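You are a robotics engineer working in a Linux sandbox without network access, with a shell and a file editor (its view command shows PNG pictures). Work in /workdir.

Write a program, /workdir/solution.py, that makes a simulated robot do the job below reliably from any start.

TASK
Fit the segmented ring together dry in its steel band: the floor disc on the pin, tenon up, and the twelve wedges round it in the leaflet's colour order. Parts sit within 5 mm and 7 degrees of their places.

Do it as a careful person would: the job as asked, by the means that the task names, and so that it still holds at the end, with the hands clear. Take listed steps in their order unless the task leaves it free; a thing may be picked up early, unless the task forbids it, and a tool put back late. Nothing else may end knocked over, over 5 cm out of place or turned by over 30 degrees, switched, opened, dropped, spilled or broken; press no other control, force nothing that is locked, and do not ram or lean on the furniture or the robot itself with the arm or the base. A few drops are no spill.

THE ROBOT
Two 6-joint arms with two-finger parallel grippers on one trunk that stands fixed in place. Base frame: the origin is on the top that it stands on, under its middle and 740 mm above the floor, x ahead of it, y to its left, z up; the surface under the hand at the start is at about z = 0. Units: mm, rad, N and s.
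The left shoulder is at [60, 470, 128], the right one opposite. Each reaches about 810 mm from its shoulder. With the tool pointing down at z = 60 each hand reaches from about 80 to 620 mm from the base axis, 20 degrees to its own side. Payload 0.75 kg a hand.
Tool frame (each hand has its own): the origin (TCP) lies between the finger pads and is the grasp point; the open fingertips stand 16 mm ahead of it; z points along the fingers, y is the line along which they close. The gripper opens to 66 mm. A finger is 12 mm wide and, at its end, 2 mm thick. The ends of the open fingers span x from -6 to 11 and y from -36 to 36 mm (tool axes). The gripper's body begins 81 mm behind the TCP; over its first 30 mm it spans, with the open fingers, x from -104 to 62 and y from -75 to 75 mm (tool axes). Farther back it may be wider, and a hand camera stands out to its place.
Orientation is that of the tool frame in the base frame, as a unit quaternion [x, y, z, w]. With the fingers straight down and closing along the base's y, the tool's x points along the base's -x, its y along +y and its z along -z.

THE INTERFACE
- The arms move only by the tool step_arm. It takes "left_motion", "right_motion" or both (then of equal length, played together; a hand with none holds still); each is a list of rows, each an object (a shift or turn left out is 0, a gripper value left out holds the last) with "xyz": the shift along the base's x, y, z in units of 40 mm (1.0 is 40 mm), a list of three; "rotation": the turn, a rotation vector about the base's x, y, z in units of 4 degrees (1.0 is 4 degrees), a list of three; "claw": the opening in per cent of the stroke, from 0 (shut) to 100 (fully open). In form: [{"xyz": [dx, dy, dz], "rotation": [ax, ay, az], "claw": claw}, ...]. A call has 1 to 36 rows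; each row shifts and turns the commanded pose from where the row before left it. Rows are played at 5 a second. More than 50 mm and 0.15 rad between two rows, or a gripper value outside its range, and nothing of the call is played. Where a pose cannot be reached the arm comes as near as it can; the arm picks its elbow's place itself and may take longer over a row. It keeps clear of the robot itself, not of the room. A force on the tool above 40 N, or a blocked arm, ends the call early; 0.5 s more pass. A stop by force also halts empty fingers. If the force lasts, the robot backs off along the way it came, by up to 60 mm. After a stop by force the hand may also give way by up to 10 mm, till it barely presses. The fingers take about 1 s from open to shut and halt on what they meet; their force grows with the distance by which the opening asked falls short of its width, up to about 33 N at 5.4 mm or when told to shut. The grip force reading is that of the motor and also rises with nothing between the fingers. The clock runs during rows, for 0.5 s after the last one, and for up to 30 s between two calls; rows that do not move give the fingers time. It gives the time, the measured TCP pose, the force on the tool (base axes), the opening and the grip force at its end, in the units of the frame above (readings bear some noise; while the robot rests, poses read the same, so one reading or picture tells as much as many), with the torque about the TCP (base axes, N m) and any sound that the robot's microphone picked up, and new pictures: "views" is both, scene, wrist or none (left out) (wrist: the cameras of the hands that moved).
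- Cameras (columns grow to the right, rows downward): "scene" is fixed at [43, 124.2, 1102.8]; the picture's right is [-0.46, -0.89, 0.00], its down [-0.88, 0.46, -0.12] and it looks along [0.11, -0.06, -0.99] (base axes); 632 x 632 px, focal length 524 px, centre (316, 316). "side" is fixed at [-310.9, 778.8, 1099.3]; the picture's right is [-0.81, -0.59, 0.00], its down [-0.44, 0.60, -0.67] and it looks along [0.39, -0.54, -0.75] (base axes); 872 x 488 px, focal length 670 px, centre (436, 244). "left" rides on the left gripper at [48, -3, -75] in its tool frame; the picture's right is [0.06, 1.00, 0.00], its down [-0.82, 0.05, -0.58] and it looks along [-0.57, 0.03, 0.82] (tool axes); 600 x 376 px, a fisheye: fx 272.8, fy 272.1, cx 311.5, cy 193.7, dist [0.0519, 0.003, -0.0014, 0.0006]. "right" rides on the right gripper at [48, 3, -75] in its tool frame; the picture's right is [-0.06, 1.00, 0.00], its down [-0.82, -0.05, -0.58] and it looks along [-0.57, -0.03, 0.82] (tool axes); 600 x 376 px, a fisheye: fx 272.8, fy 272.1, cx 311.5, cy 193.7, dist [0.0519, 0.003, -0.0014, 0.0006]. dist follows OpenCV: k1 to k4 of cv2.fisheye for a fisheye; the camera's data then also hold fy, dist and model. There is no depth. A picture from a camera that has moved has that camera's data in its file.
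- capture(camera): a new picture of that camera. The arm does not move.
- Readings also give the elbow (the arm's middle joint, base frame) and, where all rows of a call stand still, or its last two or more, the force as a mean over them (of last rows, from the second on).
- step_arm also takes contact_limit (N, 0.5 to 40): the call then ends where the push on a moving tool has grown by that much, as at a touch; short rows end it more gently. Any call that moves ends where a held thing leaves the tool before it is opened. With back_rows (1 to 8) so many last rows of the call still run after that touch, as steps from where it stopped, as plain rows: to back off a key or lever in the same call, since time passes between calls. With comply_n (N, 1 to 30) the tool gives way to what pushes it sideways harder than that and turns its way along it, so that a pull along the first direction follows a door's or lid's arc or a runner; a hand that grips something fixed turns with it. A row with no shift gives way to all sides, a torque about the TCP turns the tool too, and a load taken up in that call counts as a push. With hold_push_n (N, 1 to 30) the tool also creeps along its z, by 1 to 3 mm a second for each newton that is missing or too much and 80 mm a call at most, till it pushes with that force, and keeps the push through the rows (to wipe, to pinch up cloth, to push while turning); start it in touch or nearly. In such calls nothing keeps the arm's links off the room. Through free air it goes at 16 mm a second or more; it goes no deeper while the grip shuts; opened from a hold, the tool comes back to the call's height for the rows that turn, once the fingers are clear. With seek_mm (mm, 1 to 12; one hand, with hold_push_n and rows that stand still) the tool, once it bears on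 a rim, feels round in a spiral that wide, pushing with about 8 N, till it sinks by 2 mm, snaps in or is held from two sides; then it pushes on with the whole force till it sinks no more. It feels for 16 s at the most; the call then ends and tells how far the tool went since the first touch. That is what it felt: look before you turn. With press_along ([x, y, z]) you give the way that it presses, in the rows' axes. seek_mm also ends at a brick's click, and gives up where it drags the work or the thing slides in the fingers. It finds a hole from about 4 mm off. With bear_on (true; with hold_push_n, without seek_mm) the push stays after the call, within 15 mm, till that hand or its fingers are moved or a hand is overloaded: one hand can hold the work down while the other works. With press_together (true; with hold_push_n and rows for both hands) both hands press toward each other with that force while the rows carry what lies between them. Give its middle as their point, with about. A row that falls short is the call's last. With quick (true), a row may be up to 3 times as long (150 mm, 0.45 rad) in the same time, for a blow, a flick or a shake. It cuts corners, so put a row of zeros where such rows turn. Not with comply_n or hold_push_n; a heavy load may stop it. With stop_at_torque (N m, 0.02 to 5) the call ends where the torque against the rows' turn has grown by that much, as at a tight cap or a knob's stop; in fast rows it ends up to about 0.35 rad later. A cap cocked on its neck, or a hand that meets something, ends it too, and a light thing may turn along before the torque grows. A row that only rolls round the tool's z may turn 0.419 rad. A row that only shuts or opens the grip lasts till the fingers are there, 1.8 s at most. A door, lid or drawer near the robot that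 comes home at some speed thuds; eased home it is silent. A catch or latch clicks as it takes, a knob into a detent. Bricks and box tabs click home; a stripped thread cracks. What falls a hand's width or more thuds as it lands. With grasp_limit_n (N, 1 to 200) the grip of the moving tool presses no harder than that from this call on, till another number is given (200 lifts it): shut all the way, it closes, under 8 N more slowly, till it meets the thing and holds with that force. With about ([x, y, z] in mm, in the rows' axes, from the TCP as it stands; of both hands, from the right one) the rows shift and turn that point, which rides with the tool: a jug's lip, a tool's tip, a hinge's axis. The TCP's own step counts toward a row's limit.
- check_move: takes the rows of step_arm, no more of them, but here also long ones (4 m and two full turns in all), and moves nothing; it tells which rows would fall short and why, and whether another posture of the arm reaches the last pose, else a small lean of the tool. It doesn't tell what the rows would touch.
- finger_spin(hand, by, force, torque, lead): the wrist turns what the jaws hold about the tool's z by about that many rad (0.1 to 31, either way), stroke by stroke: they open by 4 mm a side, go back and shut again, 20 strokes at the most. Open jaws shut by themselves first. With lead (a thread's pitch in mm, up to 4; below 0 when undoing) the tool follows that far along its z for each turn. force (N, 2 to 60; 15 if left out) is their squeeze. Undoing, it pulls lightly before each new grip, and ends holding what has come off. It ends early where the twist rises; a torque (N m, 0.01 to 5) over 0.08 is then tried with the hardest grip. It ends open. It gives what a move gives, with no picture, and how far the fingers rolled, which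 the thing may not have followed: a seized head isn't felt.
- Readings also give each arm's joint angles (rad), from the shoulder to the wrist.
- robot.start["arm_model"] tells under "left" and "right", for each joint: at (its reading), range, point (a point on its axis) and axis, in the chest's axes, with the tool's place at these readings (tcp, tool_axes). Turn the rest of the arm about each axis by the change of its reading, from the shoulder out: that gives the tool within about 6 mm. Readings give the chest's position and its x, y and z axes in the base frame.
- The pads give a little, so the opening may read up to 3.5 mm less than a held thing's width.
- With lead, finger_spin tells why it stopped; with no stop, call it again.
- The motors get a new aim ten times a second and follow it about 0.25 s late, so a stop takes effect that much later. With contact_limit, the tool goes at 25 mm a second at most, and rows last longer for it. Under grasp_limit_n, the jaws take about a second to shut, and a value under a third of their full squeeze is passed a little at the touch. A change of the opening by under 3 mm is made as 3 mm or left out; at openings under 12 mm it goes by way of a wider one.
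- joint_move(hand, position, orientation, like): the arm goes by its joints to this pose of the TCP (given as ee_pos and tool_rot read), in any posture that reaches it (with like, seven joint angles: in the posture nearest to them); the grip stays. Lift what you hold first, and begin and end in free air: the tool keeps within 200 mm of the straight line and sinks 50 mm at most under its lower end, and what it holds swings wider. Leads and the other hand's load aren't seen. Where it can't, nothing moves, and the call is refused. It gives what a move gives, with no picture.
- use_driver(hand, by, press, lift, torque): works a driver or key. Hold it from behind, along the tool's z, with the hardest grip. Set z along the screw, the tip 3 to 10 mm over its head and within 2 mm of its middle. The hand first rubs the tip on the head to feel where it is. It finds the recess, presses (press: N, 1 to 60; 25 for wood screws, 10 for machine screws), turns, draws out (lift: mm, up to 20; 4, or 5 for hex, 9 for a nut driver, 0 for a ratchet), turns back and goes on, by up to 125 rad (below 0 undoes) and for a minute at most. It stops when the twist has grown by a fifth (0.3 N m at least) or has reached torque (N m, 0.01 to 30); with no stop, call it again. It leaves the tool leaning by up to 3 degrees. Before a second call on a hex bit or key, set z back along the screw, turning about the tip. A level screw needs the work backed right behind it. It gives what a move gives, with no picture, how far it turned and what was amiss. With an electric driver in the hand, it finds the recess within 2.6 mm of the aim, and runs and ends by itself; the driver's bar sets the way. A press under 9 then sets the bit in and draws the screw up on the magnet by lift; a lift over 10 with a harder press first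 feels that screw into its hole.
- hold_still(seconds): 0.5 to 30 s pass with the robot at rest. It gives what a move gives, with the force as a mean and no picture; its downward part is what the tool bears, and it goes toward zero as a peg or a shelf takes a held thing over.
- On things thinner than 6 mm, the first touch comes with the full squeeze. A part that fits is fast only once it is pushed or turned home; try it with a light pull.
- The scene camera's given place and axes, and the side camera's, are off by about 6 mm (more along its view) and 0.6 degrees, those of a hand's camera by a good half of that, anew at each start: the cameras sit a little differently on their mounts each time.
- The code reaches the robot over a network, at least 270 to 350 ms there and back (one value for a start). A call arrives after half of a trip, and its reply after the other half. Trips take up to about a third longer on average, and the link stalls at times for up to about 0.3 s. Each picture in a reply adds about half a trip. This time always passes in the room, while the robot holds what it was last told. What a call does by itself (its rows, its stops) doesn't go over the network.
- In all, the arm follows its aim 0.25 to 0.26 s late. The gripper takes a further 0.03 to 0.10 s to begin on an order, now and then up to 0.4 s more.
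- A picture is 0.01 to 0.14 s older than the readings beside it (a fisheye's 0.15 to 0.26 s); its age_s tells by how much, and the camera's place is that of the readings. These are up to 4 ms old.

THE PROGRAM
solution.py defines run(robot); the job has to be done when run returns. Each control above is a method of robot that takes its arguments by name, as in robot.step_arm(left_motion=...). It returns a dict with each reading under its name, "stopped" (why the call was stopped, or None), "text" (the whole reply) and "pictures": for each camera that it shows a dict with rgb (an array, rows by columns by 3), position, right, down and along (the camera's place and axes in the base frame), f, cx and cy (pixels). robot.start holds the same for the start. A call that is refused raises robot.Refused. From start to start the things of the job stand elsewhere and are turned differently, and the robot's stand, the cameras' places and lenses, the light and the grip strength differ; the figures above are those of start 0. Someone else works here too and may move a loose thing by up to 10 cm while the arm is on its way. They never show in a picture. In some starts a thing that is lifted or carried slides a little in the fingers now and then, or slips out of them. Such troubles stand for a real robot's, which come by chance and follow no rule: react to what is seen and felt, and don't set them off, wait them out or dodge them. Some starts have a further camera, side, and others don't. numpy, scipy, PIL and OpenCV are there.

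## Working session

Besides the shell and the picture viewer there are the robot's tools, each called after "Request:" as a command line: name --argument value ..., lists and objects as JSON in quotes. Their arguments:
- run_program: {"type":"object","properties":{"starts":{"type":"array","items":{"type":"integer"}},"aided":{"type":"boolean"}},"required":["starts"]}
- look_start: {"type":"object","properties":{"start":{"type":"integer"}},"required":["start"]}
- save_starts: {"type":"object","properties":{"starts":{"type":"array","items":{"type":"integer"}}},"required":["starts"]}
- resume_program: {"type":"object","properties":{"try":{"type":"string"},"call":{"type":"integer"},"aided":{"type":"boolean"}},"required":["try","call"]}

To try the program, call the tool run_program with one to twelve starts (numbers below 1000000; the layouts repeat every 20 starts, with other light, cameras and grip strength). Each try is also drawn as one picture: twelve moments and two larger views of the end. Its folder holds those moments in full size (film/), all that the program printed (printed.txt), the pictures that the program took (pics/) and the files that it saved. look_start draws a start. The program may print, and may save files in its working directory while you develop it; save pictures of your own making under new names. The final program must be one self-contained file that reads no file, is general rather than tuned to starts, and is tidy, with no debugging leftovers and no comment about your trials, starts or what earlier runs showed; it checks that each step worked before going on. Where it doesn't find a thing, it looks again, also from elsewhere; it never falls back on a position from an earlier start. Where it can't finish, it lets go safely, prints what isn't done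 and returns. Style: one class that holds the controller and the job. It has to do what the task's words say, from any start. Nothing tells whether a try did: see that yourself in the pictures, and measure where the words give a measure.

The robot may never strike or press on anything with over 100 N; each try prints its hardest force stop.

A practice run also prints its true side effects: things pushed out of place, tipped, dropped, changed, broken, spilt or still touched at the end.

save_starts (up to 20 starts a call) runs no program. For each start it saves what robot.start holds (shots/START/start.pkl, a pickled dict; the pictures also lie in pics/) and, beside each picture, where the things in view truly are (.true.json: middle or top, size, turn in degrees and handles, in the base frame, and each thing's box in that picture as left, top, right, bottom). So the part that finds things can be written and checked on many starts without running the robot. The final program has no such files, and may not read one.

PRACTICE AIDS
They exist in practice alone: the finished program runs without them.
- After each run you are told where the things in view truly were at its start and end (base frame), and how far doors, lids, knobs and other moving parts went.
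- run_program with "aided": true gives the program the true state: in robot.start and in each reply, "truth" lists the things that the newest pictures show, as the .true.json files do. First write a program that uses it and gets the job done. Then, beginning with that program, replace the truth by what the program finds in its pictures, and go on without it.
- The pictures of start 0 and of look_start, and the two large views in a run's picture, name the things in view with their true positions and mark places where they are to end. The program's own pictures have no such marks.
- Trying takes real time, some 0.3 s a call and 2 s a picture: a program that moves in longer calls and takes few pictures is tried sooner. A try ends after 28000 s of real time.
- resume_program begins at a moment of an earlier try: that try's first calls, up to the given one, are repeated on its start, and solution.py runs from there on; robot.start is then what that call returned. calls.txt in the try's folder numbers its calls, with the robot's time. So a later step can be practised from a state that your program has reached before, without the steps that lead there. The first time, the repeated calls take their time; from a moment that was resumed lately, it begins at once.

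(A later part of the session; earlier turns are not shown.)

```bash
cd /workdir && sed -n 1,480p src/c_job.py
```

```text
# ---------------------------------------------------------------- the job

def slot_pose(slot):
    """Where a part belongs, in the jig's frame; the slot is "disc" or a wedge's number."""
    if slot == "disc":
        return level_pose(0, 0, FLOOR + HEIGHT / 2)
    return round_jig(slot * PITCH, RING_RADIUS, FLOOR + HEIGHT / 2)


def kind_for(slot):
    return "disc" if slot == "disc" else ORDER[slot]


def upright(placed):
    """A part's pose with its upper side called the top; a wedge is the same either way up."""
    return placed if placed[2, 2] > 0 else placed @ OVERTURNED


def freedoms(kind, picking):
    """The turns of a part that the hand may assume, each with its cost.

    The disc is round. A wedge in a tight spot may be taken askew; it rights itself in the pads.
    """
    if kind == "disc":
        return [(level_pose(0, 0, 0, yaw), 0) for yaw in np.arange(12) * PITCH]
    leans = (0, 8, -8) if picking else (0,)
    return [(pose(axes=turn(Y * lean * DEG)), abs(lean) / 16) for lean in leans]


def grip_width(kind):
    return 2 * TENON_RADIUS if kind == "disc" else WIDTH


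def part_spread(kind, placed, across, height, lean, yaw):
    """The covariance of a part's pose; the disc's turn does not show and is held fast."""
    if kind == "disc":
        return spread(across, across, height, lean, lean, 0.01)
    return carried(spread(across, across, height, lean, lean, yaw), pose(axes=placed[:3, :3].T))


SLOTS = ["disc", *range(len(ORDER))]


class RingFitter:
    """Drives both arms and fits the ring together. A step that fails raises RuntimeError."""

    def __init__(self, robot):
        self.robot, self.reply = robot, robot.start
        self.arms = [self.new_arm(hand) for hand in ("left", "right")]
        self.jig = self.backdrop = None
        self.loose = []
        self.ring = {}
        self.setbacks = Counter()

    def new_arm(self, hand):
        """An arm's state. Its 18 errors are those of its base, its joints and its camera."""
        arm = Record(hand=hand, chain=read_chain(self.reply, hand), side=np.zeros(6),
                     errors=np.zeros(18), lag=LAG, lag_doubt=LAG_DOUBT,
                     view=None, balance=None, jig=None, held=None, grip=None, width=None)
        deviations = np.r_[20, 20, 5, np.full(3, 0.7 * DEG), np.full(6, 2 * DEG),
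                           4, 4, 6, np.full(3, 0.4 * DEG)]
        arm.doubt = np.diag(deviations ** 2)
        arm.aim = self.read_pose(arm)
        arm.mount = inv(arm.aim) @ camera_pose(self.reply["pictures"][hand])
        arm.angles = inverse(arm.chain, arm.aim)[0]
        return arm

    # ------------------------------------------------------------ where an arm is and can go

    def read_pose(self, arm):
        return pose(self.reply[f"{arm.hand}_ee_pos"],
                    Rotation.from_quat(self.reply[f"{arm.hand}_tool_rot"]).as_matrix())

    def opening(self, arm):
        return self.reply[f"{arm.hand}_opening"]

    @staticmethod
    def tool(arm, errors=None):
        errors = arm.errors if errors is None else errors
        return twist(errors[:6]) @ forward(arm.chain, arm.angles + errors[6:12])

    def camera(self, arm, errors):
        return self.tool(arm, errors) @ arm.mount @ twist(errors[12:])

    @staticmethod
    def joints_for(arm, tool):
        """The joint readings at which the tool truly has that pose, and the reach left over."""
        angles, spare = inverse(arm.chain, inv(twist(arm.errors[:6])) @ tool)
        angles = angles - arm.errors[6:12]
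        bend = angle_about(arm.chain.axes[2], *np.diff(arm.chain.points[[1, 2, 4]], axis=0))
        read_spare = 606 * (1 - np.cos((bend + angles[2] - arm.chain.at[2]) / 2))
        return angles, min(spare, read_spare)

    def room(self, arm, tool):
        """The least gap from the gripper's body to the pole, the table's parts or the backdrop."""
        (x, y, z), radii = apply(tool, BODY[:, :3]).T, BODY[:, 3]
        from_pole = np.hypot(x - arm.errors[0], y - arm.errors[1])
        gaps = [np.hypot(np.maximum(from_pole - radius, 0), np.maximum(z - top, 0))
                for radius, top in POLE]
        gaps.append(np.where(BODY[:, 2] < -80, z - HEIGHT, np.inf))
        if self.backdrop is not None:
            gaps.append(self.backdrop.wall - x)
            ahead = ((self.backdrop.front - x[:, None]) * np.cos(LEAFLET_LEAN)
                     + z[:, None] * np.sin(LEAFLET_LEAN))
            gaps.append(np.hypot(np.maximum(ahead, 0), self.backdrop.across - y[:, None]).min(1))
        return (np.min(gaps, 0) - radii).min()

    def strain(self, arm, tool):
        """How near a pose is to the limits of reach, joints and room: 1 at a limit."""
        angles, spare = self.joints_for(arm, tool)
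        if spare < 1:
            return np.inf
        slack = np.minimum(angles - arm.chain.limits[:, 0], arm.chain.limits[:, 1] - angles).min()
        from_shoulder = norm(apply(tool, arm.chain.wrist)[:2] - arm.chain.points[1, :2])
        margins = np.array([spare / 7, slack / 0.05, self.room(arm, tool) / 8,
                            (from_shoulder - 90) / 20])
        return 1 / margins.min() if margins.min() > 0 else np.inf

    # ------------------------------------------------------------ moving

    def path(self, arm, start, goal, stride):
        """Poses along a straight line, eased at both ends; the turn keeps to the joints' range."""
        first, last = (self.joints_for(arm, tool)[0] + arm.errors[6:12] for tool in (start, goal))
        distance = norm(goal[:3, 3] - start[:3, 3])
        swept = max(gap_between(start, goal)[1], abs((last - first) @ [-1, 0, 0, 0, 0, 1]))
        count = int(max(distance / stride, swept / 0.125)) + 2
        steps = np.minimum(np.minimum(np.arange(count), np.arange(count)[::-1]) + 1, 2)
        base = twist(arm.errors[:6])[:3, :3]
        poses = [pose(start[:3, 3] + share * (goal[:3, 3] - start[:3, 3]),
                      base @ forward(arm.chain, first + share * (last - first))[:3, :3])
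                 for share in np.cumsum(steps)[:-1] / steps.sum()]
        return poses + [goal]

    def play(self, arm, poses, opening=None, look=False, touching=False):
        """Lead the tool through these poses, aiming past each by what the joints lag."""
        rows, angles, aim, side = [], arm.angles, arm.aim, arm.side
        for tool in poses:
            wanted = self.joints_for(arm, tool)[0]
            moves = np.abs(wanted - angles) > 5e-4
            side = np.where(moves, np.sign(wanted - angles), side)
            angles = np.where(moves, wanted, angles)
            last_aim, aim = aim, aim_for(arm.chain, wanted, side, arm.lag)
            rows += rows_between(last_aim, aim)
        rows += [{} for _ in range(2 if look or not rows else 0)]
        if opening is not None:
            rows[0]["claw"] = 100 * opening / FULL_OPENING
            rows += [{} for _ in range(5 - len(rows))]
        trouble = self.send(arm, rows, look, check=gap_between(arm.aim, aim)[0] > 60)
        if trouble:
            arm.side = np.zeros(6)
            arm.aim = aim_for(arm.chain, arm.angles, arm.side, arm.lag)
            arm.lag_doubt = arm.lag_doubt + np.pad(spread(3, 3, 6, 0.8, 0.8, 0.4), (0, 10))
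            raise RuntimeError(f"the {arm.hand} arm stopped: {trouble}")
        if poses and not touching:
            self.learn_lag(arm, aim, side)
        arm.aim, arm.side = aim, side
        if look:
            arm.view = make_view(self.reply["pictures"][arm.hand], arm.balance)
            arm.balance, arm.view.pose = arm.view.balance, self.camera(arm, arm.errors)

    def send(self, arm, rows, look, check):
        """Have the robot play the rows. Gives the reason if it did not play them all."""
        motion, trouble = f"{arm.hand}_motion", None
        if check:
            verdict = self.robot.check_move(**{motion: rows[:36]})["text"]
            if "every row is in reach" not in verdict:
                raise RuntimeError(f"the {arm.hand} arm cannot go there: {verdict}")
        while rows and not trouble:
            now, rows = rows[:36], rows[36:]
            self.reply = self.robot.step_arm(**{motion: now},
                                             views="wrist" if look and not rows else "none")
            trouble = self.reply["stopped"] or ("out of reach" in self.reply["text"] and "no reach")
        for each in self.arms:
            each.angles = inverse(each.chain, self.read_pose(each))[0]
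        return trouble

    @staticmethod
    def learn_lag(arm, aim, side):
        """A Kalman step on the arm's lag, from where it has come to rest at this command."""
        def miss(lag):
            return untwist(inv(aim) @ aim_for(arm.chain, arm.angles, side, lag))

        distance, angle = gap_between(arm.aim, aim)
        drift = np.pad(np.eye(6), (6, 4)) * 1e-6 * (0.3 + distance / 300 + angle / 2)
        doubt = arm.lag_doubt + drift
        slopes = jacobian(miss, arm.lag, np.full(16, 1e-5))
        gain = doubt @ slopes.T @ inv(slopes @ doubt @ slopes.T + spread(1, 1, 1.5, 0.2, 0.2, 0.2))
        arm.lag, arm.lag_doubt = arm.lag - gain @ miss(arm.lag), doubt - gain @ slopes @ doubt

    def glide(self, arm, goal, stride=15, **options):
        self.play(arm, self.path(arm, self.tool(arm), goal, stride), **options)

    def underside(self, arm, tool):
        """The height of the fingertips, or of the held part's underside."""
        if arm.held is None:
            return apply(tool, finger_points(FULL_OPENING))[:, 2].min()
        return apply(tool @ arm.grip, hull(arm.held.kind))[:, 2].min()

    def travel_height(self):
        tops = [apply(part.pose, hull(part.kind))[:, 2].max() for part in self.loose
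                if all(part is not arm.held for arm in self.arms)]
        return max([FLOOR + HEIGHT, *tops]) + HEADROOM

    def lifted(self, arm, tool):
        return raised(tool, max(0, self.travel_height() - self.underside(arm, tool)))

    def routes(self, arm, start, goal):
        """The straight way to a goal, then ways by a stop in the open."""
        yield self.path(arm, start, goal, 38)
        first, last = (self.joints_for(arm, tool)[0] for tool in (start, goal))
        middle, own = (start[:3, 3] + goal[:3, 3]) / 2, np.sign(arm.chain.points[1, 1])
        stops = [np.array([x, y, middle[2] + up]) for x, y, up in product(
            (170, 250, 330, 410), (middle[1], 60 * own, 180 * own, 300 * own), (0, 70))]
        stops.sort(key=lambda stop: norm(stop - start[:3, 3]) + norm(stop - goal[:3, 3]))
        for stop, share in product(stops, (0.5, 0.1, 0.9)):
            via = pose(stop, forward(arm.chain, first + share * (last - first))[:3, :3])
            if self.strain(arm, via) < 1:
                yield self.path(arm, start, via, 38) + self.path(arm, via, goal, 38)

    def travel(self, arm, goal, **options):
        """Rise to the height of travel and go to the goal by a way that is clear."""
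        if self.underside(arm, self.tool(arm)) < self.travel_height() - 6:
            self.glide(arm, self.lifted(arm, self.tool(arm)))
        start = self.tool(arm)
        limit = 1.1 * max(1, self.strain(arm, start), self.strain(arm, goal))
        for poses in self.routes(arm, start, goal):
            if all(self.strain(arm, tool) <= limit for tool in poses):
                return self.play(arm, poses, **options)
        raise RuntimeError(f"no clear way for the {arm.hand} arm")

    def park(self, arm):
        """Take an arm aside, out of the other arm's way and of the fixed cameras' sight."""
        place = arm.chain.points[1] + [230, 0, 90]
        tool = self.tool(arm)
        if norm(tool[:3, 3] - place) > 60:
            yaw = np.clip(wrap(yaw_of(tool @ DOWN)), -2, 2)
            self.travel(arm, level_pose(*place, yaw) @ DOWN)

    def call_on(self, arm):
        for other in self.arms:
            if other is not arm:
                self.park(other)

    # ------------------------------------------------------------ seeing

    def arm_balls(self):
        """Balls (x, y, z, radius) that enclose the two arms."""
        balls = []
        for arm in self.arms:
            tool, shoulder = self.read_pose(arm), arm.chain.points[1]
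            joints = [shoulder, self.reply[f"{arm.hand}_elbow"], apply(tool, arm.chain.wrist)]
            for first, second in zip(joints, joints[1:]):
                balls += [np.r_[point, 70] for point in np.linspace(first, second, 8)]
            balls += list(np.c_[apply(tool, BODY[:, :3]), BODY[:, 3] + 15])
        return balls

    def fixed_view(self, camera):
        """A picture of a fixed camera, its pose corrected by the jig if that is known."""
        view = make_view(self.robot.capture(camera=camera)["pictures"][camera],
                         balls=self.arm_balls())
        middle = find_plate(view)
        view.jig = None
        if middle is not None:
            guess = level_pose(*middle, 0)
            doubt = carried(spread(6, 6, 12, 0.6, 0.6, 0.6), inv(guess) @ view.pose)
            fit = fit_edges(view, guess, lambda eye: jig_edges()[:2], doubt, (5, 3, 2))
            view.jig = level_pose(*(fit.pose if self.jig is None else self.jig)[:2, 3], 0)
            view.pose = raised(pose(view.jig[:3, 3] - fit.pose[:3, 3]), 0) @ view.pose
        return view

    def views_of_table(self):
        """Pictures of the table: from the fixed cameras first, then from the hands."""
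        for arm in self.arms:
            self.park(arm)
        for camera in ("scene", "side"):
            if camera in self.robot.start["pictures"]:
                yield self.fixed_view(camera)
        for arm in self.arms:
            own = np.sign(arm.chain.points[1, 1])
            for x, y in ((400, 380), (330, 170), (170, 50), (130, 250)):
                goal = level_pose(x, own * y, 210, -own * 0.6) @ DOWN
                if self.strain(arm, goal) < 1:
                    self.call_on(arm)
                    self.travel(arm, goal, look=True, opening=FULL_OPENING)
                    yield arm.view

    def views_round(self, arm, middle):
        """Pictures of a place by a hand's camera, from all round."""
        self.call_on(arm)
        toward = (arm.chain.points[1] - middle) * [1, 1, 0]
        for yaw, tilt, height in ((0, 0, 150), (1.2, 10, 100), (2.4, -10, 120), (0.6, -20, 90),
                                  (-1.2, 15, 110), (-2.4, 0, 90), (-0.5, 0, 100)):
            for distance in range(0, 200, 20):
                place = middle + distance * unit(toward) + Z * height
                goal = (level_pose(*place, np.arctan2(-toward[1], -toward[0]) + yaw) @ DOWN
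                        @ pose(axes=turn(Y * tilt * DEG)) @ pose(-25 * X))
                if self.strain(arm, goal) < 0.4:
                    self.travel(arm, goal, opening=FULL_OPENING, look=True)
                    yield arm.view
                    break

    def find_jig(self):
        for view in self.views_of_table():
            middle = getattr(view, "jig", None)
            middle = find_plate(view) if middle is None else middle[:2, 3]
            if middle is not None:
                self.jig = level_pose(*middle, 0, find_clamp(view, middle))
                self.backdrop = find_backdrop(view, self.jig)
                return
        raise RuntimeError("the jig is not in sight")

    def in_work_area(self, middle):
        front = np.interp(middle[1], self.backdrop.across, self.backdrop.front)
        return -40 < middle[0] < front - 10 and abs(middle[1]) < 580

    def placed_parts(self):
        return [(part.kind, self.jig @ part.pose) for part in self.ring.values()]

    def spot_parts(self, view):
        """The loose parts in a picture, by their colour and outline."""
        for colour in WOODS:
            for middle, area in colour_blobs(view, colour, HEIGHT / 2, self.placed_parts()):
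                kind = "disc" if colour == "walnut" and area > 6000 else colour
                if area > 22000 or not self.in_work_area(middle):
                    continue
                flat = resting(kind, RESTS[0], self.grounds(middle)[0])
                match = match_shape(view, kind, middle, flat, 15)
                if match.score > 0.4 and match.bare > 0.3 and match.seen > 0.5:
                    yield Record(kind=kind, pose=match.pose, score=match.score, seen=False)

    def survey(self, kind):
        """List the loose parts anew, from ever more places till one of this kind is found."""
        self.loose = []
        for view in self.views_of_table():
            for part in sorted(self.spot_parts(view), key=lambda part: -part.score):
                place = part.pose[:2, 3]
                if all(norm(place - known.pose[:2, 3]) > 35 for known in self.loose):
                    self.loose.append(part)
            self.debug("survey", [(p.kind[0], *p.pose[:2, 3].round(), round(p.score, 2)) for p in self.loose])  #D
            if any(part.kind == kind and part.score > 0.65 for part in self.loose):
                return

    def grounds(self, middle):
        """The heights at which a part can rest about there, the likeliest first."""
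        radius = norm(middle[:2] - self.jig[:2, 3])
        if radius > PLATE_RADIUS + 5:
            return [0.0, HEIGHT]
        return [FLOOR, FLOOR + DISC_THICKNESS, FLOOR + HEIGHT] + [0.0] * bool(radius > RING_RADIUS)

    def apparent_doubt(self, arm, guess, camera):
        """How a thing at `guess` seems to shift with the arm's errors, and its covariance."""
        now = camera(arm.errors)
        slopes = jacobian(lambda errors: untwist(inv(guess) @ now @ inv(camera(errors)) @ guess),
                          arm.errors, np.full(18, 1e-4))
        return slopes, slopes @ arm.doubt @ slopes.T

    def fit_known(self, arm, guess, edges_for, reaches, camera, noise, others=(), learn=True):
        """Fit the edges of a thing whose pose is known, and learn the arm's errors from it."""
        view = Record(**{**vars(arm.view), "pose": camera(arm.errors)})
        slopes, prior = self.apparent_doubt(arm, guess, camera)
        prior += carried(noise, inv(guess) @ view.pose)
        fit = fit_edges(view, guess, edges_for, prior, reaches, others)
        fit.good = fit.count > 25 and fit.share > 0.5
        if fit.good and learn:
            gain = arm.doubt @ slopes.T @ inv(prior)
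            arm.errors = arm.errors + gain @ fit.change
            arm.doubt = arm.doubt - gain @ (prior - fit.covariance) @ gain.T
            arm.view.pose = self.camera(arm, arm.errors)
            fit.pose = arm.view.pose @ inv(view.pose) @ fit.pose
        return fit

    def placed_solids(self, jig, without=None):
        return [piece for slot, part in self.ring.items() if slot != without
                for piece in solids(part.kind, jig @ part.pose)]

    def ring_edges(self, eye):
        """The edges of the jig and of the parts in it, but for those that a push may shift."""
        edges = jig_edges()
        for part in self.ring.values():
            for edge in part_edges(part.kind, apply(inv(part.pose), eye), top_only=True):
                if part.kind == "disc" or abs(edge.tangents[0, 1]) > 0.9:
                    edges.append(moved_edge(edge, part.pose))
        return edges

    def held_solids(self, arm):
        return [] if arm.held is None else solids(arm.held.kind, self.tool(arm) @ arm.grip)

    def sight_jig(self, arm, others=(), learn=False, reaches=(8, 4, 2.5)):
        """Measure the jig's pose as the hand's camera sees it."""
        others = [*others, *self.held_solids(arm), *self.placed_solids(self.jig)]
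        for tried in (reaches, (25, 14, 8, 4, 2.5)):
            fit = self.fit_known(arm, self.jig, self.ring_edges, tried,
                                 lambda errors: self.camera(arm, errors),
                                 spread(0.7, 0.7, 0.7, 0.25, 0.25, 0.25), others, learn)
            self.debug(" jig", fit.count, round(fit.share, 2), fit.change * [1, 1, 1, 57, 57, 57])  #D
            if fit.good:
                arm.jig = fit.pose
                return
        raise RuntimeError("the jig does not show in the hand's picture")

    def sight_seated(self, arm, slot, guess):
        """Fit a part that is taken to be seated at about this pose in the jig's frame."""
        guess = arm.jig @ guess
        doubt = part_spread(kind_for(slot), guess, 2, 0.3, 0.2, 2)
        others = self.placed_solids(arm.jig, slot) + self.held_solids(arm)
        fit = fit_edges(arm.view, guess, lambda eye: part_edges(kind_for(slot), eye, top_only=True),
                        doubt, (8, 4, 2), others)
        fit.pose, fit.good = inv(arm.jig) @ fit.pose, fit.count > 20 and fit.share > 0.5
        return fit

    def review_ring(self, arm):
        """Measure anew the parts of the ring that are in sight. Gives their slots."""
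        found = []
        for slot, part in self.ring.items():
            fit = self.sight_seated(arm, slot, part.pose)
            self.debug("  review", slot, fit.count, round(fit.share, 2), untwist(inv(slot_pose(slot)) @ fit.pose) * [1, 1, 1, 57, 57, 57])  #D
            if fit.good:
                part.pose = fit.pose
                found.append(slot)
        return found

    def refine(self, arm, kind, guess, doubt, reaches):
        up = guess[2, :3]
        return fit_edges(arm.view, guess, lambda eye: part_edges(kind, eye, up), doubt, reaches,
                         self.placed_solids(arm.jig))

    def fit_lying(self, arm, kind, guess, doubt, reaches):
        """The fit of a loose part. Its merit is low if it is unclear, or sunk in something."""
        fit = self.refine(arm, kind, guess, part_spread(kind, guess, *doubt), reaches)
        corners = apply(fit.pose, 0.8 * hull(kind))
        sunk = clearance(np.vstack([corners, corners.mean(0)]), self.fixed_solids()).min() < -1
        fit.merit = fit.share * min(1, fit.count / 40) * (not sunk)
        return fit

    def locate(self, arm, kind, middle, any_way):
        """The fit of a part about there, lying flat or else in any way; None if there is none."""
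        grounds = self.grounds(middle)
        match = match_shape(arm.view, kind, middle, resting(kind, RESTS[0], grounds[0]), 15)
        best = self.fit_lying(arm, kind, match.pose, (5, 3, 1, 8), (10, 6, 3, 2))
        self.debug(" locate", kind, round(match.score, 2), best.count, round(best.merit, 2), best.pose[:3, 3])  #D
        if best.merit < 0.75 and any_way:
            matches = sorted((match_shape(arm.view, kind, middle, posture, 25)
                              for posture in postures(kind, grounds)), key=lambda m: -m.score)
            for match in matches[:24]:
                fit = self.fit_lying(arm, kind, match.pose, (6, 8, 10, 10), (14, 9, 6, 4, 3, 2))
                fit.merit -= 0.1
                best = max(best, fit, key=lambda each: each.merit)
            self.debug(" askew", round(matches[0].score, 2), best.count, round(best.merit, 2), best.pose[:3, 3], round(lean_of(best.pose) / DEG))  #D
        return best if best.merit > (0.55 if any_way else 0.75) else None

    def look_for(self, arm, part):
        """Find a loose part again in the hand's picture, where it was or nearby."""
        place, disc = part.pose[:2, 3], part.kind == "disc"
        known = [(other.kind, other.pose) for other in self.loose if other is not part]
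        blobs = colour_blobs(arm.view, "walnut" if disc else part.kind, part.pose[2, 3],
                             known + self.placed_parts())
        middles = sorted((middle for middle, area in blobs if (area > 4000) == disc
                          and norm(middle - place) < 160 and self.in_work_area(middle)),
                         key=lambda middle: norm(middle - place))
        for middle in [*middles[:3], place]:
            fit = self.locate(arm, part.kind, middle, any_way=True)
            if fit is not None:
                part.pose, part.seen, part.score = upright(fit.pose), True, 1.0
                return True
        return False

    def look_beside(self, arm, part):
        """Measure the parts that lie so near this one that the fingers may meet them."""
        for other in self.loose:
            if not other.seen and norm((other.pose - part.pose)[:2, 3]) < 70:
                fit = self.locate(arm, other.kind, other.pose[:2, 3], any_way=False)
                if fit is not None and norm((fit.pose - part.pose)[:3, 3]) > 15:
                    other.pose, other.seen = upright(fit.pose), True

    def holds(self, arm):
        return arm.held is not None and self.opening(arm) > HEIGHT / 2

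    def sight_held(self, arm):
        """Measure how the held part sits in the fingers; it may have slid."""
```

```bash
cd /workdir && sed -n 481,969p src/c_job.py; cat src/z_debug.py; cat build.py; cat t_plan.py; cat t_scene.py
```

```text
        kind, tool = arm.held.kind, self.tool(arm)
        if not self.holds(arm):
            raise RuntimeError(f"the {kind} part is not in the fingers")
        fits = []
        for scale, reaches in ((1, (6, 3, 2)), (4, (30, 18, 10, 5, 2.5))):
            slide = spread(2 * scale, 0.5, 2 * scale, 0.7, 2 * scale, 0.7)
            doubt = carried(slide, pose(axes=arm.grip[:3, :3].T))
            fits.append(self.refine(arm, kind, tool @ arm.grip, doubt, reaches))
            self.debug(" held", fits[-1].count, round(fits[-1].share, 2), fits[-1].change * [1, 1, 1, 57, 57, 57])  #D
            if fits[-1].share > 0.7:
                break
        fit = fits[-1] if fits[-1].share > max(0.7, fits[0].share + 0.2) else fits[0]
        if fit.count < 12 or fit.share < 0.45:
            raise RuntimeError(f"cannot make out the {kind} part in the fingers")
        arm.grip = inv(tool) @ fit.pose

    # ------------------------------------------------------------ calibrating

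    def calibrate(self, arm):
        """Learn an arm's errors from pictures of its fingers and of the jig."""
        self.call_on(arm)
        for opening, reaches in ((FULL_OPENING, (30, 20, 12, 8, 5, 3)), (25, (12, 6, 3))):
            self.play(arm, [], opening=opening, look=True)
            fit = self.fit_known(arm, np.eye(4), lambda eye: finger_edges(self.opening(arm)), reaches,
                                 lambda errors: arm.mount @ twist(errors[12:]),
                                 spread(0.2, 0.2, 0.2, 0.05, 0.05, 0.05))
            self.debug("fingers", fit.count, round(fit.share, 2), arm.errors[12:15])  #D
        known = 0
        for _ in self.views_round(arm, self.jig[:3, 3]):
            known += self.learn_from_jig(arm, first=not known)
        self.debug("errors", arm.errors[:3], arm.errors[3:12] / DEG, arm.errors[12:15])  #D
        if known < 3:
            raise RuntimeError(f"the {arm.hand} hand cannot make out the jig")

    def learn_from_jig(self, arm, first):
        middle = find_plate(arm.view) if first else None
        if middle is not None:
            arm.errors[:2] += self.jig[:2, 3] - middle
        try:
            self.sight_jig(arm, learn=True, reaches=(40, 25, 12, 6, 3, 2.5))
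        except RuntimeError:
            return False
        return True

    # ------------------------------------------------------------ choosing a grasp

    def fixed_solids(self):
        return [(Z[None], np.zeros(1)), *solids("jig", self.jig), *self.placed_solids(self.jig)]

    def obstacles(self, part):
        """The table and the solids on it, other than this part."""
        return self.fixed_solids() + [piece for other in self.loose if other is not part
                                      for piece in solids(other.kind, other.pose)]

    def opening_for(self, part, tool, width):
        """The widest useful opening with which the fingers clear everything else, or None."""
        pieces = self.obstacles(part)
        for spare in (16, 11, 7):
            opening = min(width + spare, FULL_OPENING)
            if clearance(apply(tool, finger_points(opening)), pieces).min() > spare / 5:
                return opening
        return None

    def hover_over(self, tool):
        """The pose, back along the fingers, from which the camera sees what lies at `tool`."""
        rise = self.travel_height() + 4 - apply(tool, finger_points(FULL_OPENING))[:, 2].min()
        return tool @ pose(Z * max(rise, 35) / tool[2, 2])

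    def grasp_strain(self, arm, tool, picking, limit):
        """The worst strain at a grasp and above it; infinite if that passes the limit."""
        poses = [raised(tool, max(25, FLOOR + 2 * HEIGHT + HEADROOM - tool[2, 3])), tool]
        worst = 0
        for each in poses + [self.hover_over(tool)] * picking:
            worst = max(worst, self.strain(arm, each))
            if worst > limit:
                return np.inf
        return worst

    def grasp_cost(self, arm, kind, placed, grasp, picking, limit=0.85):
        """The cost of holding a part at `placed` with this grasp, and the tool's pose for it."""
        best = np.inf, None
        for freedom, extra in freedoms(kind, picking):
            if extra < best[0]:
                tool = placed @ freedom @ grasp
                cost = extra + self.grasp_strain(arm, tool, picking, limit)
                if cost < best[0]:
                    best = cost, tool
        return best

    def options(self, kind, placed, name, picking):
        """For each (arm, flip, tilt) that can hold a part there: the cost and the tool's pose."""
        result = {}
        for index, flip, tilt in product(range(2), (1,) if kind == "disc" else (1, -1), TILTS):
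            cost, tool = self.grasp_cost(self.arms[index], kind, placed, grasp_pose(flip, tilt),
                                         picking)
            if tool is not None:
                key = index, flip, tilt
                result[key] = cost + abs(tilt) + self.setbacks[name, key], tool
        return result

    def pick_options(self, part):
        if lean_of(part.pose) > 30 * DEG:
            return {}
        options = self.options(part.kind, part.pose, id(part), True)
        return {key: (cost, tool) for key, (cost, tool) in options.items()
                if not part.seen or self.opening_for(part, tool, grip_width(part.kind))}

    def choose(self, slot):
        """The plan for the next slot: which part, by which arm and grasp, to which pose."""
        kind = kind_for(slot)
        parts = sorted((part for part in self.loose if part.kind == kind),
                       key=lambda part: -part.score)
        parts = [part for part in parts if part.pose[2, 3] > HEIGHT / 2 + 5] or parts
        slots = [each for each in SLOTS if each not in self.ring and kind_for(each) == kind]
        picks = [self.pick_options(part) for part in parts]
        places = [self.options(kind, self.jig @ slot_pose(each), each, False) for each in slots]
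        usable = [index for index in range(len(parts)) if picks[index]][:len(slots)]
        if not usable:
            return next(filter(None, map(self.plan_righting, parts)), None)

        def direct(pick, place):
            return min(((pick[key][0] + place[key][0], key) for key in pick if key in place),
                       default=(8.0, None))

        costs = np.array([[direct(picks[index], place)[0] for index in usable] for place in places])
        costs[0] -= 100
        index = usable[linear_sum_assignment(costs)[1][0]]
        part, key = parts[index], direct(picks[index], places[0])[1]
        if key is None:
            return self.plan_relay(part, picks[index], places[0])
        return Record(part=part, key=key, arm=self.arms[key[0]], grasp=grasp_pose(*key[1:]),
                      width=grip_width(kind), pick=picks[index][key][1],
                      place=places[0][key][1], slot=slot)

    def plan_righting(self, part):
        """A plan to take a wedge by any two opposite faces and lay it down flat in the open."""
        plans = []
        faces = enumerate((WIDTH, LENGTH, HEIGHT) if part.kind != "disc" else ())
        for (axis, width), index, flip, tilt in product(faces, range(2), (1, -1), TILTS):
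            arm, key, closing = self.arms[index], (index, flip, tilt, axis), part.pose[:3, axis]
            if abs(closing[2]) > 0.65:
                continue
            up = unit(Z - closing * closing[2])
            pick = (pose(part.pose[:3, 3], np.column_stack([closing, np.cross(up, closing), up]))
                    @ grasp_pose(flip, tilt))
            cost = self.grasp_strain(arm, pick, True, 0.85) + self.setbacks[id(part), key]
            if cost < np.inf and self.opening_for(part, pick, width):
                grip = inv(pick) @ part.pose
                cost += 3 * max(lean_of(laying_pose(grip) @ grip), 0.4) + abs(tilt) + abs(closing[2])
                plans.append(Record(part=part, key=key, arm=arm, grasp=inv(grip), width=width,
                                    pick=pick, place=None, slot=None, cost=cost))
        return min(plans, key=lambda plan: plan.cost, default=None)

    def free_spots(self, part):
        """Bare places on the table for a part, those that both arms reach best first."""
        need = 14 + (DISC_RADIUS if part.kind == "disc" else LENGTH * 0.6)
        points = np.array(list(product(range(60, 480, 20), range(-400, 401, 20), [10.0])))
        gaps = np.minimum(clearance(points, self.obstacles(part)[1:]),
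                          norm(points[:, :2], axis=1) - POLE[0, 0] - 30)
        front = np.interp(points[:, 1], self.backdrop.across, self.backdrop.front)
        gaps = np.min([gaps, front - 30 - points[:, 0],
                       NEIGHBOURS - np.abs(points[:, 1] - self.jig[1, 3])], 0)
        stretch = np.max([norm(points[:, :2] - arm.chain.points[1, :2], axis=1)
                          for arm in self.arms], 0)
        order = np.argsort(np.maximum(stretch, 540) - np.minimum(gaps, need + 25))
        return points[order][gaps[order] > need]

    def plan_relay(self, part, picks, places):
        """A plan to set a part down where a grasp that suits its slot can take it up."""
        firsts, seconds = (sorted(options, key=lambda key: options[key][0])[:6]
                           for options in (picks, places))
        yaws = [0] if part.kind == "disc" else np.arange(12) * PITCH
        plans = []
        for spot in self.free_spots(part)[:90:3]:
            for yaw in yaws:
                placed = level_pose(spot[0], spot[1], HEIGHT / 2, yaw)
                onward = min((places[key][0] + self.grasp_cost(
                    self.arms[key[0]], part.kind, placed, grasp_pose(*key[1:]), True, 0.6)[0]
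                    for key in seconds), default=np.inf)
                for key in firsts if onward < np.inf else ():
                    arm, grasp = self.arms[key[0]], grasp_pose(*key[1:])
                    cost, tool = self.grasp_cost(arm, part.kind, placed, grasp, False)
                    if tool is not None:
                        plans.append(Record(part=part, key=key, arm=arm, grasp=grasp, slot=None,
                                            width=grip_width(part.kind), pick=picks[key][1],
                                            place=tool,
                                            cost=cost + picks[key][0] + onward))
            if len(plans) > 20:
                break
        return min(plans, key=lambda plan: plan.cost, default=None)

    # ------------------------------------------------------------ picking and placing

    def grasp(self, plan):
        """Close the fingers on the part. False if it lies otherwise than planned for."""
        arm, part = plan.arm, plan.part
        self.call_on(arm)
        relative = inv(part.pose) @ plan.pick
        self.travel(arm, self.hover_over(plan.pick), look=True,
                    opening=min(plan.width + 18, FULL_OPENING))
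        if not self.look_for(arm, part):
            self.search(arm, part)
            return False
        self.look_beside(arm, part)
        tool = min((part.pose @ same @ relative for same in (np.eye(4), OVERTURNED)),
                   key=lambda tool: gap_between(tool, plan.pick)[1])
        relative = inv(part.pose) @ tool
        distance, angle = gap_between(tool, plan.pick)
        opening = self.opening_for(part, tool, plan.width)
        cost = self.grasp_strain(arm, tool, True, 1)
        self.debug("seen", part.kind, part.pose[:3, 3], round(distance, 1), round(angle / DEG), opening, cost)  #D
        if distance > 30 or angle > 30 * DEG or opening is None or cost > 1:
            return False
        across = (opening - plan.width) / 2 - 1.5
        for back, slack in ((24, [4, across / 2, 5]), (0, [2.5, across, 1.8])):
            for _ in range(5):
                self.glide(arm, tool @ pose(-Z * back), opening=opening, look=True)
                doubt = part_spread(part.kind, part.pose, 2, 2, 1.5, 2)
                fit = self.refine(arm, part.kind, part.pose, doubt, (10, 5, 2.5))
                if fit.count < 20 or fit.share < 0.55:
                    self.debug(" gone", fit.count, fit.share)  #D
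                    self.glide(arm, self.hover_over(tool))
                    return False
                part.pose = fit.pose
                tool = part.pose @ relative
                miss = np.abs(inv(tool @ pose(-Z * back)) @ self.tool(arm))[:3, 3]
                self.debug(" near", back, fit.count, round(fit.share, 2), untwist(inv(tool @ pose(-Z * back)) @ self.tool(arm)) * [1, 1, 1, 57, 57, 57])  #D
                if (miss < slack).all() or (miss[2] > 8 and not back):
                    break
            if (miss > 2 * np.array(slack)).any():
                raise RuntimeError(f"the fingers do not get round the {part.kind} part")
        arm.grip = inv(self.tool(arm)) @ tool @ inv(plan.grasp)
        arm.grip[1, 3] = 0
        self.play(arm, [], opening=0)
        arm.held, arm.width = part, plan.width
        return True

    def lift(self, arm):
        tool = self.tool(arm)
        self.glide(arm, self.lifted(arm, tool), stride=10, look=True)
        self.debug("gripped", self.opening(arm))  #D
        self.sight_held(arm)

    def let_go(self, arm):
        """Open the fingers, draw them up and look at the part that they leave."""
        part, tool = arm.held, self.tool(arm)
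        part.pose = tool @ arm.grip
        self.play(arm, [], opening=min(arm.width + 13, FULL_OPENING))
        arm.held = None
        clear = raised(tool, 20)
        self.play(arm, self.path(arm, tool, clear, 7) + [self.lifted(arm, clear)], look=True)
        return part

    def set_down(self, arm, tool):
        """Put the held part on the table, under that pose of the tool."""
        self.travel(arm, self.lifted(arm, tool), look=True)
        if self.holds(arm):
            with suppress(RuntimeError):
                self.sight_held(arm)
        tool = raised(tool, -self.underside(arm, tool))
        self.glide(arm, raised(tool, 12))
        self.glide(arm, raised(tool, -1), stride=4, touching=True)
        part = self.let_go(arm)
        if not self.look_for(arm, part):
            self.search(arm, part)

    def angles_for(self, slot):
        """Where round the ring a wedge comes down, and where it is then set.

        The wedges are set a little closer than their pitch, which leaves room for the last.
        """
        nominal = slot * PITCH
        before, after = (
            wrap(yaw_of(self.ring[each % len(ORDER)].pose) - each * PITCH)
            if each % len(ORDER) in self.ring else None for each in (slot - 1, slot + 1))
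        if before is not None and after is not None:
            return (nominal + (before + after) / 2,) * 2
        entry = home = (1.8 - 0.25 * slot) / RING_RADIUS
        if before is not None:
            entry = max(home, before + 2 / RING_RADIUS)
        if after is not None:
            entry = min(home, after - 2 / RING_RADIUS)
        return nominal + entry, nominal + home
< truncated lines 284-338 >
...seat
        return None

    def insert(self, plan):
        """Carry the held part to its slot, seat it there and let go of it."""
        arm, slot = plan.arm, plan.slot
        planned = inv(self.jig) @ plan.place @ inv(plan.grasp)
        for attempt in range(4):
            self.travel(arm, self.lifted(arm, self.jig @ planned @ inv(arm.grip)), look=True)
            self.sight_held(arm)
            self.sight_jig(arm, learn=True)
            seat = self.seat_part(arm, slot, planned, attempt)
            if seat is not None:
                break
        else:
            raise RuntimeError(f"the {arm.held.kind} part does not go home")
        if slot != "disc":
            self.slide(arm, seat)
        self.check_seat(arm, self.let_go(arm), slot, seat)

    def check_seat(self, arm, part, slot, seat):
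        """Measure a part that was just set in the ring, and count it as placed if it is."""
        self.sight_jig(arm, solids(part.kind, part.pose))
        fit = self.sight_seated(arm, slot, seat)
        self.debug("SEAT", slot, fit.count, round(fit.share, 2), untwist(inv(slot_pose(slot)) @ fit.pose) * [1, 1, 1, 57, 57, 57])  #D
        if not fit.good or norm((fit.pose - seat)[:3, 3]) > 5:
            raise RuntimeError(f"the {part.kind} part does not sit in its place")
        part.pose = fit.pose if slot != "disc" else pose(fit.pose[:3, 3])
        self.ring[slot] = part
        self.loose = [other for other in self.loose if other is not part]
        self.review_ring(arm)

    # ------------------------------------------------------------ the whole job

    def fill(self, slot):
        """One move toward filling a slot: a part goes there, or to where it can be regrasped."""
        plan = self.choose(slot)
        if plan is None:
            self.survey(kind_for(slot))
            plan = self.choose(slot)
        if plan is None:
            raise RuntimeError(f"no {kind_for(slot)} part can be taken up")
        self.debug("PLAN", slot, plan.slot, plan.arm.hand, plan.key[1], round(plan.key[2] / DEG), plan.key[3:], plan.pick[:3, 3], plan.place is not None and plan.place[:3, 3])  #D
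        self.setbacks[id(plan.part), plan.key] += 0.2
        if self.grasp(plan):
            self.lift(plan.arm)
            if plan.place is None:
                self.set_down(plan.arm, self.spot_for_held(plan.arm))
            elif plan.slot is None:
                self.set_down(plan.arm, plan.place)
            else:
                self.setbacks[slot, plan.key] += 0.2
                self.insert(plan)

    def inspect(self):
        """Measure the whole ring. A part that is not seated counts as loose again."""
        unseen = set(self.ring)
        for arm in sorted(self.arms, key=lambda arm: norm(arm.chain.points[1] - self.jig[:3, 3])):
            for _ in self.views_round(arm, self.jig[:3, 3]):
                self.sight_jig(arm)
                unseen -= set(self.review_ring(arm))
                if not unseen:
                    return
        for slot in unseen:
            self.loosen(slot)

    def loosen(self, slot):
        part = self.ring.pop(slot)
        part.pose, part.seen = self.jig @ part.pose, False
        self.loose.append(part)

    def misfit(self, slot):
        """How far a placed part is from its place, as a share of what is allowed."""
        distance, angle = gap_between(slot_pose(slot), self.ring[slot].pose)
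        return max(distance / 5, angle / (7 * DEG))

    def adjust(self, slot):
        """Take hold of a seated wedge again and slide it to its place."""
        self.loosen(slot)
        plan = self.choose(slot)
        if plan is not None and plan.slot == slot and self.grasp(plan):
            arm = plan.arm
            self.play(arm, [], look=True)
            self.miss_of(arm, slot_pose(slot))
            self.slide(arm, slot_pose(slot))
            self.check_seat(arm, self.let_go(arm), slot, slot_pose(slot))

    def advance(self):
        """Take the next step of the job. True if none is left."""
        self.empty_hands()
        empty = [slot for slot in SLOTS if slot not in self.ring]
        if empty:
            self.fill(empty[0])
            return False
        self.inspect()
        if len(self.ring) < len(SLOTS):
            return False
        worst = max(SLOTS[1:], key=self.misfit)
        self.debug("INSPECT", np.array([untwist(inv(slot_pose(s)) @ self.ring[s].pose)[1] for s in SLOTS]), worst, self.misfit(worst))  #D
        if self.misfit(worst) > 0.65:
            self.adjust(worst)
            return False
        return True

    def spot_for_held(self, arm):
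        """The tool's pose for setting the held part down on a bare place near it."""
        here, lean = self.tool(arm), laying_pose(arm.grip)
        offset = inv(pose((lean @ arm.grip)[:3, 3])) @ lean
        spots = sorted(self.free_spots(arm.held), key=lambda spot: norm(spot[:2] - here[:2, 3]))
        for spot, yaw in product(spots[::3], (0, 0.6, -0.6, 1.2, -1.2, 2, -2, 3)):
            tool = level_pose(*spot[:2], 0, yaw_of(here @ DOWN) + yaw) @ offset
            tool = raised(tool, -self.underside(arm, tool))
            if self.grasp_strain(arm, tool, True, 0.5) < np.inf:
                return tool
        raise RuntimeError("there is no place to set the part down")

    def search(self, arm, part):
        """Look from all round for a part that is not where it should be, or else forget it."""
        views = self.views_round(arm, part.pose[:3, 3] * [1, 1, 0] + 25 * Z)
        if not any(self.look_for(arm, part) for _ in islice(views, 4)):
            self.loose = [other for other in self.loose if other is not part]

    def empty_hands(self):
        """After a failed step: set down what is held, and look for what was lost."""
        for arm in self.arms:
            part = arm.held
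            if self.holds(arm):
                self.set_down(arm, self.spot_for_held(arm))
            elif part is not None:
                part.pose, part.seen, arm.held = self.tool(arm) @ arm.grip, False, None
                part.pose[2, 3] = self.grounds(part.pose[:2, 3])[0] + HEIGHT / 2
                self.glide(arm, raised(self.tool(arm), 30))
                for other in self.loose:
                    other.seen = False
                self.search(arm, part)

    def run(self):
        self.find_jig()
        for arm in self.arms[::-1]:
            self.calibrate(arm)
        self.survey("disc")
        troubles = 0
        for _ in range(70):
            try:
                if troubles > 20 or self.advance():
                    break
            except (RuntimeError, self.robot.Refused) as trouble:
                troubles += 1
                print(f"Setback: {trouble}")
                self.debug("TROUBLE", trouble)  #D
        for arm in self.arms:
            self.park(arm)


DROP = 0.0


class Logged:
    def __init__(self, robot):
        self.robot, self.start, self.Refused, self.log, self.n = robot, robot.start, robot.Refused, [], 0
        self.rng = np.random.default_rng(int(abs(robot.start['left_ee_pos'][0] * 10 + robot.start['right_ee_pos'][1] * 1000)))
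        self.part, self.due, self.drops, self.job = None, None, 0, None
    def real(self, name, **kw):
        r = getattr(self.robot, name)(**kw)
        self.n += 1
        self.log.append((name, kw, {k: ({c: {a: b for a, b in p.items() if a != 'rgb'} for c, p in v.items()} if k == 'pictures' else v) for k, v in r.items()}))
        return r
    def step_arm(self, **kw):
        key = [k for k in kw if k.endswith('_motion')][0]
        arm = [a for a in self.job.arms if a.hand == key[:-7]][0]
        caller = [f.name for f in __import__('traceback').extract_stack()]
        if DROP and arm.held is not None and 'insert' in caller and 'travel' in caller and self.drops < 7 and self.rng.random() < DROP and len(kw[key]) > 8:
            self.drops += 1
            n = len(kw[key]); cut = int(max(n - 3 - self.rng.exponential(2.5), 2))
            rows = [dict(r) for r in kw[key][:cut + 2]]
            rows[cut - 1]['claw'] = 100
            self.real('step_arm', **{key: rows + [{}] * 3})
            r = dict(self.real('step_arm', **{key: [{'xyz': [0, 0, 0.3]}] * 2 + [{'claw': 0}] + [{}] * 5}))
            r['stopped'] = 'test drop'
            return r
        return self.real('step_arm', **kw)
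    def __getattr__(self, name):
        return lambda **kw: self.real(name, **kw)


def run(robot):
    import pickle, traceback, time, copy
    np.set_printoptions(precision=1, suppress=True, linewidth=200, legacy='1.25')
    logged = Logged(robot)
    lines, states = [], {}
    def debug(self, *a):
        lines.append(' '.join(map(str, (logged.n, *a))))
    RingFitter.debug = debug
    look_for = RingFitter.look_for
    def logged_look_for(self, arm, part):
        states[logged.n] = copy.deepcopy((arm.hand, arm.view.pose, arm.balance, arm.jig, self.jig, vars(self.backdrop), [vars(p) for p in self.loose], {k: vars(p) for k, p in self.ring.items()}, vars(part), [p is part for p in self.loose]))
        return look_for(self, arm, part)
    RingFitter.look_for = logged_look_for
    job = logged.job = RingFitter(logged)
    try:
        job.run()
    except Exception:
        lines.append(traceback.format_exc()); print(traceback.format_exc()[-600:])
    print('placed', len(job.ring), 'drops', logged.drops, 'cpu', round(time.process_time()))
    open('debug.txt', 'w').write('\n'.join(lines) + '\n')
    pickle.dump(({k: v for k, v in robot.start.items()}, logged.log, states), open('log.pkl', 'wb'))
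import sys
text=''.join(open(f'src/{n}.py').read() for n in ('a_geo','b_vis','c_job'))
if 'final' in sys.argv:
    text=''.join(l for l in text.splitlines(True) if not l.rstrip().endswith('#D'))+'\n\ndef run(robot):\n    RingFitter(robot).run()\n'
else:
    text+=open('src/z_debug.py').read()
    if 'drop' in sys.argv: text=text.replace('DROP = 0.0','DROP = 0.5').replace('print(f"Setback: {trouble}")','"test drop" in str(trouble) or print(f"Setback: {trouble}")')
open('solution.py','w').write(text); compile(text,'solution.py','exec'); print(len(text.splitlines()),'lines')
import pickle,json,time,sys
import numpy as np
import solution as S
from solution import *
np.set_printoptions(precision=0,suppress=True,linewidth=200,legacy='1.25')
plates=pickle.load(open('tmp/plates.pkl','rb'))
RingFitter.debug=lambda s,*a:None
class Rb: pass
for i in map(int,sys.argv[1:]):
    s=pickle.load(open(f'shots/{i}/start.pkl','rb')); rb=Rb(); rb.start=s; t0=time.time()
    J=RingFitter(rb); J.jig=level_pose(*plates[i][0],0)
    T={}
    for cam in ('scene','side','left','right'):
        for t in json.load(open(f'shots/{i}/pics/000_{cam}.true.json'))['things']: T[(t['name'],*t['centre'])]=t
    for t in T.values():
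        if 'wedge' in t['name'] or 'floor disc' in t['name']:
            J.loose.append(Record(kind='disc' if 'disc' in t['name'] else t['name'].split()[0],pose=level_pose(*t['centre'],(t['yaw']+90)*DEG),score=1,seen=True))
    lf=min((t for t in T.values() if t['name']=='leaflet'),key=lambda t:abs(t['centre'][1]-J.jig[1,3]),default=dict(centre=[600,0],yaw=-90))
    ac=np.arange(-700,701,5.); sl=-np.tan((lf['yaw']+90)*DEG); f0=lf['centre'][0]-96; dy=ac-lf['centre'][1]
    J.backdrop=Record(across=ac,front=np.minimum(f0+sl*dy+np.maximum(abs(dy)-210,0)*3.2,f0+200),wall=f0+200)
    out=[]; n=len(J.loose)
    def fake(arm,poses,**k):
        arm.angles=J.joints_for(arm,poses[-1])[0]; fake.rows+=len(poses)
    fake.rows=0; J.play=fake
    for _ in range(30):
        empty=[x for x in SLOTS if x not in J.ring]
        if not empty: break
        p=J.choose(empty[0])
        if p is None:
            k=kind_for(empty[0]); out.append(f'NONE{empty[0]}:{[(q.pose[:2,3],len(J.pick_options(q))) for q in J.loose if q.kind==k]},{len(J.options(k,J.jig@slot_pose(empty[0]),0,False))}'); J.ring[empty[0]]=Record(kind=k,pose=slot_pose(empty[0])); continue
        try:
            J.call_on(p.arm); J.travel(p.arm,J.hover_over(p.pick)); J.glide(p.arm,p.pick); p.arm.held=p.part; p.arm.grip=inv(p.grasp)
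            J.travel(p.arm,J.lifted(p.arm,p.place))
        except RuntimeError as e: out.append('NOWAY')
        p.arm.held=None
        out.append(f"{p.arm.hand[0]}{round(p.key[2]/DEG) or ''}"+('*' if gap_between(p.part.pose@p.grasp,p.pick)[1]>.05 and p.part.kind!='disc' else '')+(f'>{p.place[:2,3]}' if p.slot is None else ''))
        if p.slot is None: p.part.pose=p.place@inv(p.grasp)
        else:
            J.loose=[q for q in J.loose if q is not p.part]; p.part.pose=slot_pose(p.slot); J.ring[p.slot]=p.part
    print(i,n,J.jig[:2,3],' '.join(out),fake.rows,round(time.time()-t0),flush=True)
import pickle,json,time
exec(open('src/a_geo.py').read()+open('src/b_vis.py').read())
np.set_printoptions(precision=1,suppress=True,linewidth=200)
plates={}; ims=[]
for i in range(20):
    s=pickle.load(open(f'shots/{i}/start.pkl','rb')); t0=time.time()
    v=make_view(s['pictures']['scene']); c=find_plate(v)
    f=fit_edges(v,level_pose(*c,0),lambda e:jig_edges()[:2],spread(8,8,12,.5,.5,.01),(5,3,2))
    jig=level_pose(*f.pose[:2,3],0); v.pose=jig@inv(f.pose)@v.pose
    yaw=find_clamp(v,jig[:2,3]); bd=find_backdrop(v,jig)
    ALL=json.load(open(f'shots/{i}/pics/000_scene.true.json'))['things']
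    T=[t for t in ALL if 'wedge' in t['name'] or 'disc' in t['name']]
    out=[];fp=[]; D=[]
    for col in WOODS:
        for m,a in colour_blobs(v,col,12):
            if not(-30<m[0]<720 and abs(m[1])<600) or a>20000: continue
            kind='disc' if col=='walnut' and a>6000 else col
            b=match_shape(v,kind,m,0,0,12)
            d=[norm(b.pose[:2,3]-t['centre'][:2]) for t in T]; k=int(np.argmin(d))
            if d[k]<36 and col in T[k]['name']:
                ye=wrap(yaw_of(b.pose)-(T[k]['yaw']+90)*DEG)/DEG
                if b.seen>0.9 and ((abs(ye)>15 and kind!='disc') or b.score<0.6): fp.append(('BAD',kind,int(ye),round(float(b.score),2)))
                if b.seen>0.9: out.append((b.score,b.bare,d[k],a if kind!='disc' else 1200)); D.append(b.pose[:2,3]-T[k]['centre'][:2])
            elif b.score>0.45 and b.bare>0.3: fp.append((kind,m.astype(int),int(a),round(float(b.score),2),round(float(b.bare),2),round(float(b.seen),2)))
    out=np.array(out); sh=np.median(D,0); plates[i]=(jig[:2,3]-sh,yaw)
    print(i,'yaw',round(yaw/DEG,1),len(out),'score',np.round(np.percentile(out[:,0],[0,50])*100),'bare',np.round(out[:,1].min()*100),'area',np.round([out[:,3].min(),out[:,3].max()]),'d',np.round(norm(D-sh,axis=1).max()),'wall',round(bd.wall),round(bd.front.min()),fp)
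    im=v.rgb[:,:,::-1].astype(np.uint8).copy()
    for p in project(v,apply(inv(v.pose),np.c_[bd.front,bd.across,0*bd.front])): cv2.circle(im,tuple(np.round(p).astype(int)),1,(255,0,255),-1)
    ims.append(cv2.resize(im[:400],None,fx=.6,fy=.6,interpolation=cv2.INTER_AREA))
pickle.dump(plates,open('tmp/plates.pkl','wb'))
cv2.imwrite('tmp/a.png',np.vstack([np.hstack(ims[i:i+5]) for i in range(0,20,5)]))
```

```bash
cd /workdir && sed -n 762,822p src/c_job.py; nproc
```

```text
            entry = min(home, after - 2 / RING_RADIUS)
        return nominal + entry, nominal + home

    def miss_of(self, arm, goal):
        """By sight, how far the held part is from a pose in the jig's frame, in that pose's axes."""
        self.sight_held(arm)
        self.sight_jig(arm)
        miss = untwist(inv(arm.jig @ goal) @ self.tool(arm) @ arm.grip)
        self.debug("miss", goal[2, 3].round(), miss * [1, 1, 1, 57, 57, 57], self.reply[f"{arm.hand}_contact_force"])  #D
        return miss

    def steer(self, arm, way, slack):
        """Lead the held part along poses in the jig's frame. False if it lands on something."""
        for _ in range(4):
            tools = [self.tool(arm)] + [arm.jig @ each @ inv(arm.grip) for each in way]
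            self.play(arm, [tool for first, second in zip(tools, tools[1:])
                            for tool in self.path(arm, first, second, 6)], look=True)
            way = way[-1:]
            miss = self.miss_of(arm, way[0])
            if miss[2] > 7 or (np.abs(miss) < [*slack, 4, 0.03, 0.03, 0.03]).all():
                break
        return miss[2] < 7

    def lower(self, arm, goal, sway):
        """Lower the held part to its seat, swaying it so that it slips off any rim it meets."""
        start = (inv(arm.jig @ goal) @ self.tool(arm) @ arm.grip)[2, 3]
        heights, phases = np.linspace(start, 0, 17)[1:], np.arange(1, 17) * np.pi / 4
        steps = [*np.c_[sway[0] * np.sin(phases), sway[1] * np.cos(phases), heights], -Z, -2 * Z]
        self.play(arm, [arm.jig @ goal @ pose(step) @ inv(arm.grip) for step in steps],
                  look=True, touching=True)
        return self.miss_of(arm, goal)[2] < (2.5 if arm.held.kind == "disc" else 4)

    def slide(self, arm, home):
        """Slide the held wedge along the band, with any that are in its way, and set it down."""
        push = np.array([0, 0, 1.5])
        for _ in range(5):
            miss = (inv(arm.jig @ home) @ self.tool(arm) @ arm.grip)[1, 3]
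            if abs(miss) < 1.3:
                break
            self.glide(arm, arm.jig @ home @ pose(push) @ inv(arm.grip), stride=2, look=True,
                       touching=True)
            push[1] -= 0.7 * self.miss_of(arm, home)[1]

    def seat_part(self, arm, slot, seat, attempt):
        """One attempt to bring the held part down into its slot. Gives the seat if it is in."""
        if slot == "disc":
            stages = [([raised(seat, 24)], (3, 3)), ([raised(seat, 12)], (1.8, 1.8))]
        else:
            self.review_ring(arm)
            entry, seat = (round_jig(angle, RING_RADIUS, seat[2, 3])
                           for angle in self.angles_for(slot))
            out = 8 if len(self.ring) > 1 else 0
            stages = [([entry @ pose((out, 0, HEIGHT + 7))], (3, 1.8)),
                      ([entry @ pose((out, 0, 15)), seat @ pose((0.5, 0, 13))], (2, 2))]
        sway = np.array([1, slot == "disc"]) * (1 + 0.4 * attempt)
        if all(self.steer(arm, *stage) for stage in stages) and self.lower(arm, seat, sway):
            return seat
        return None

    def insert(self, plan):
        """Carry the held part to its slot, seat it there and let go of it."""
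2
```

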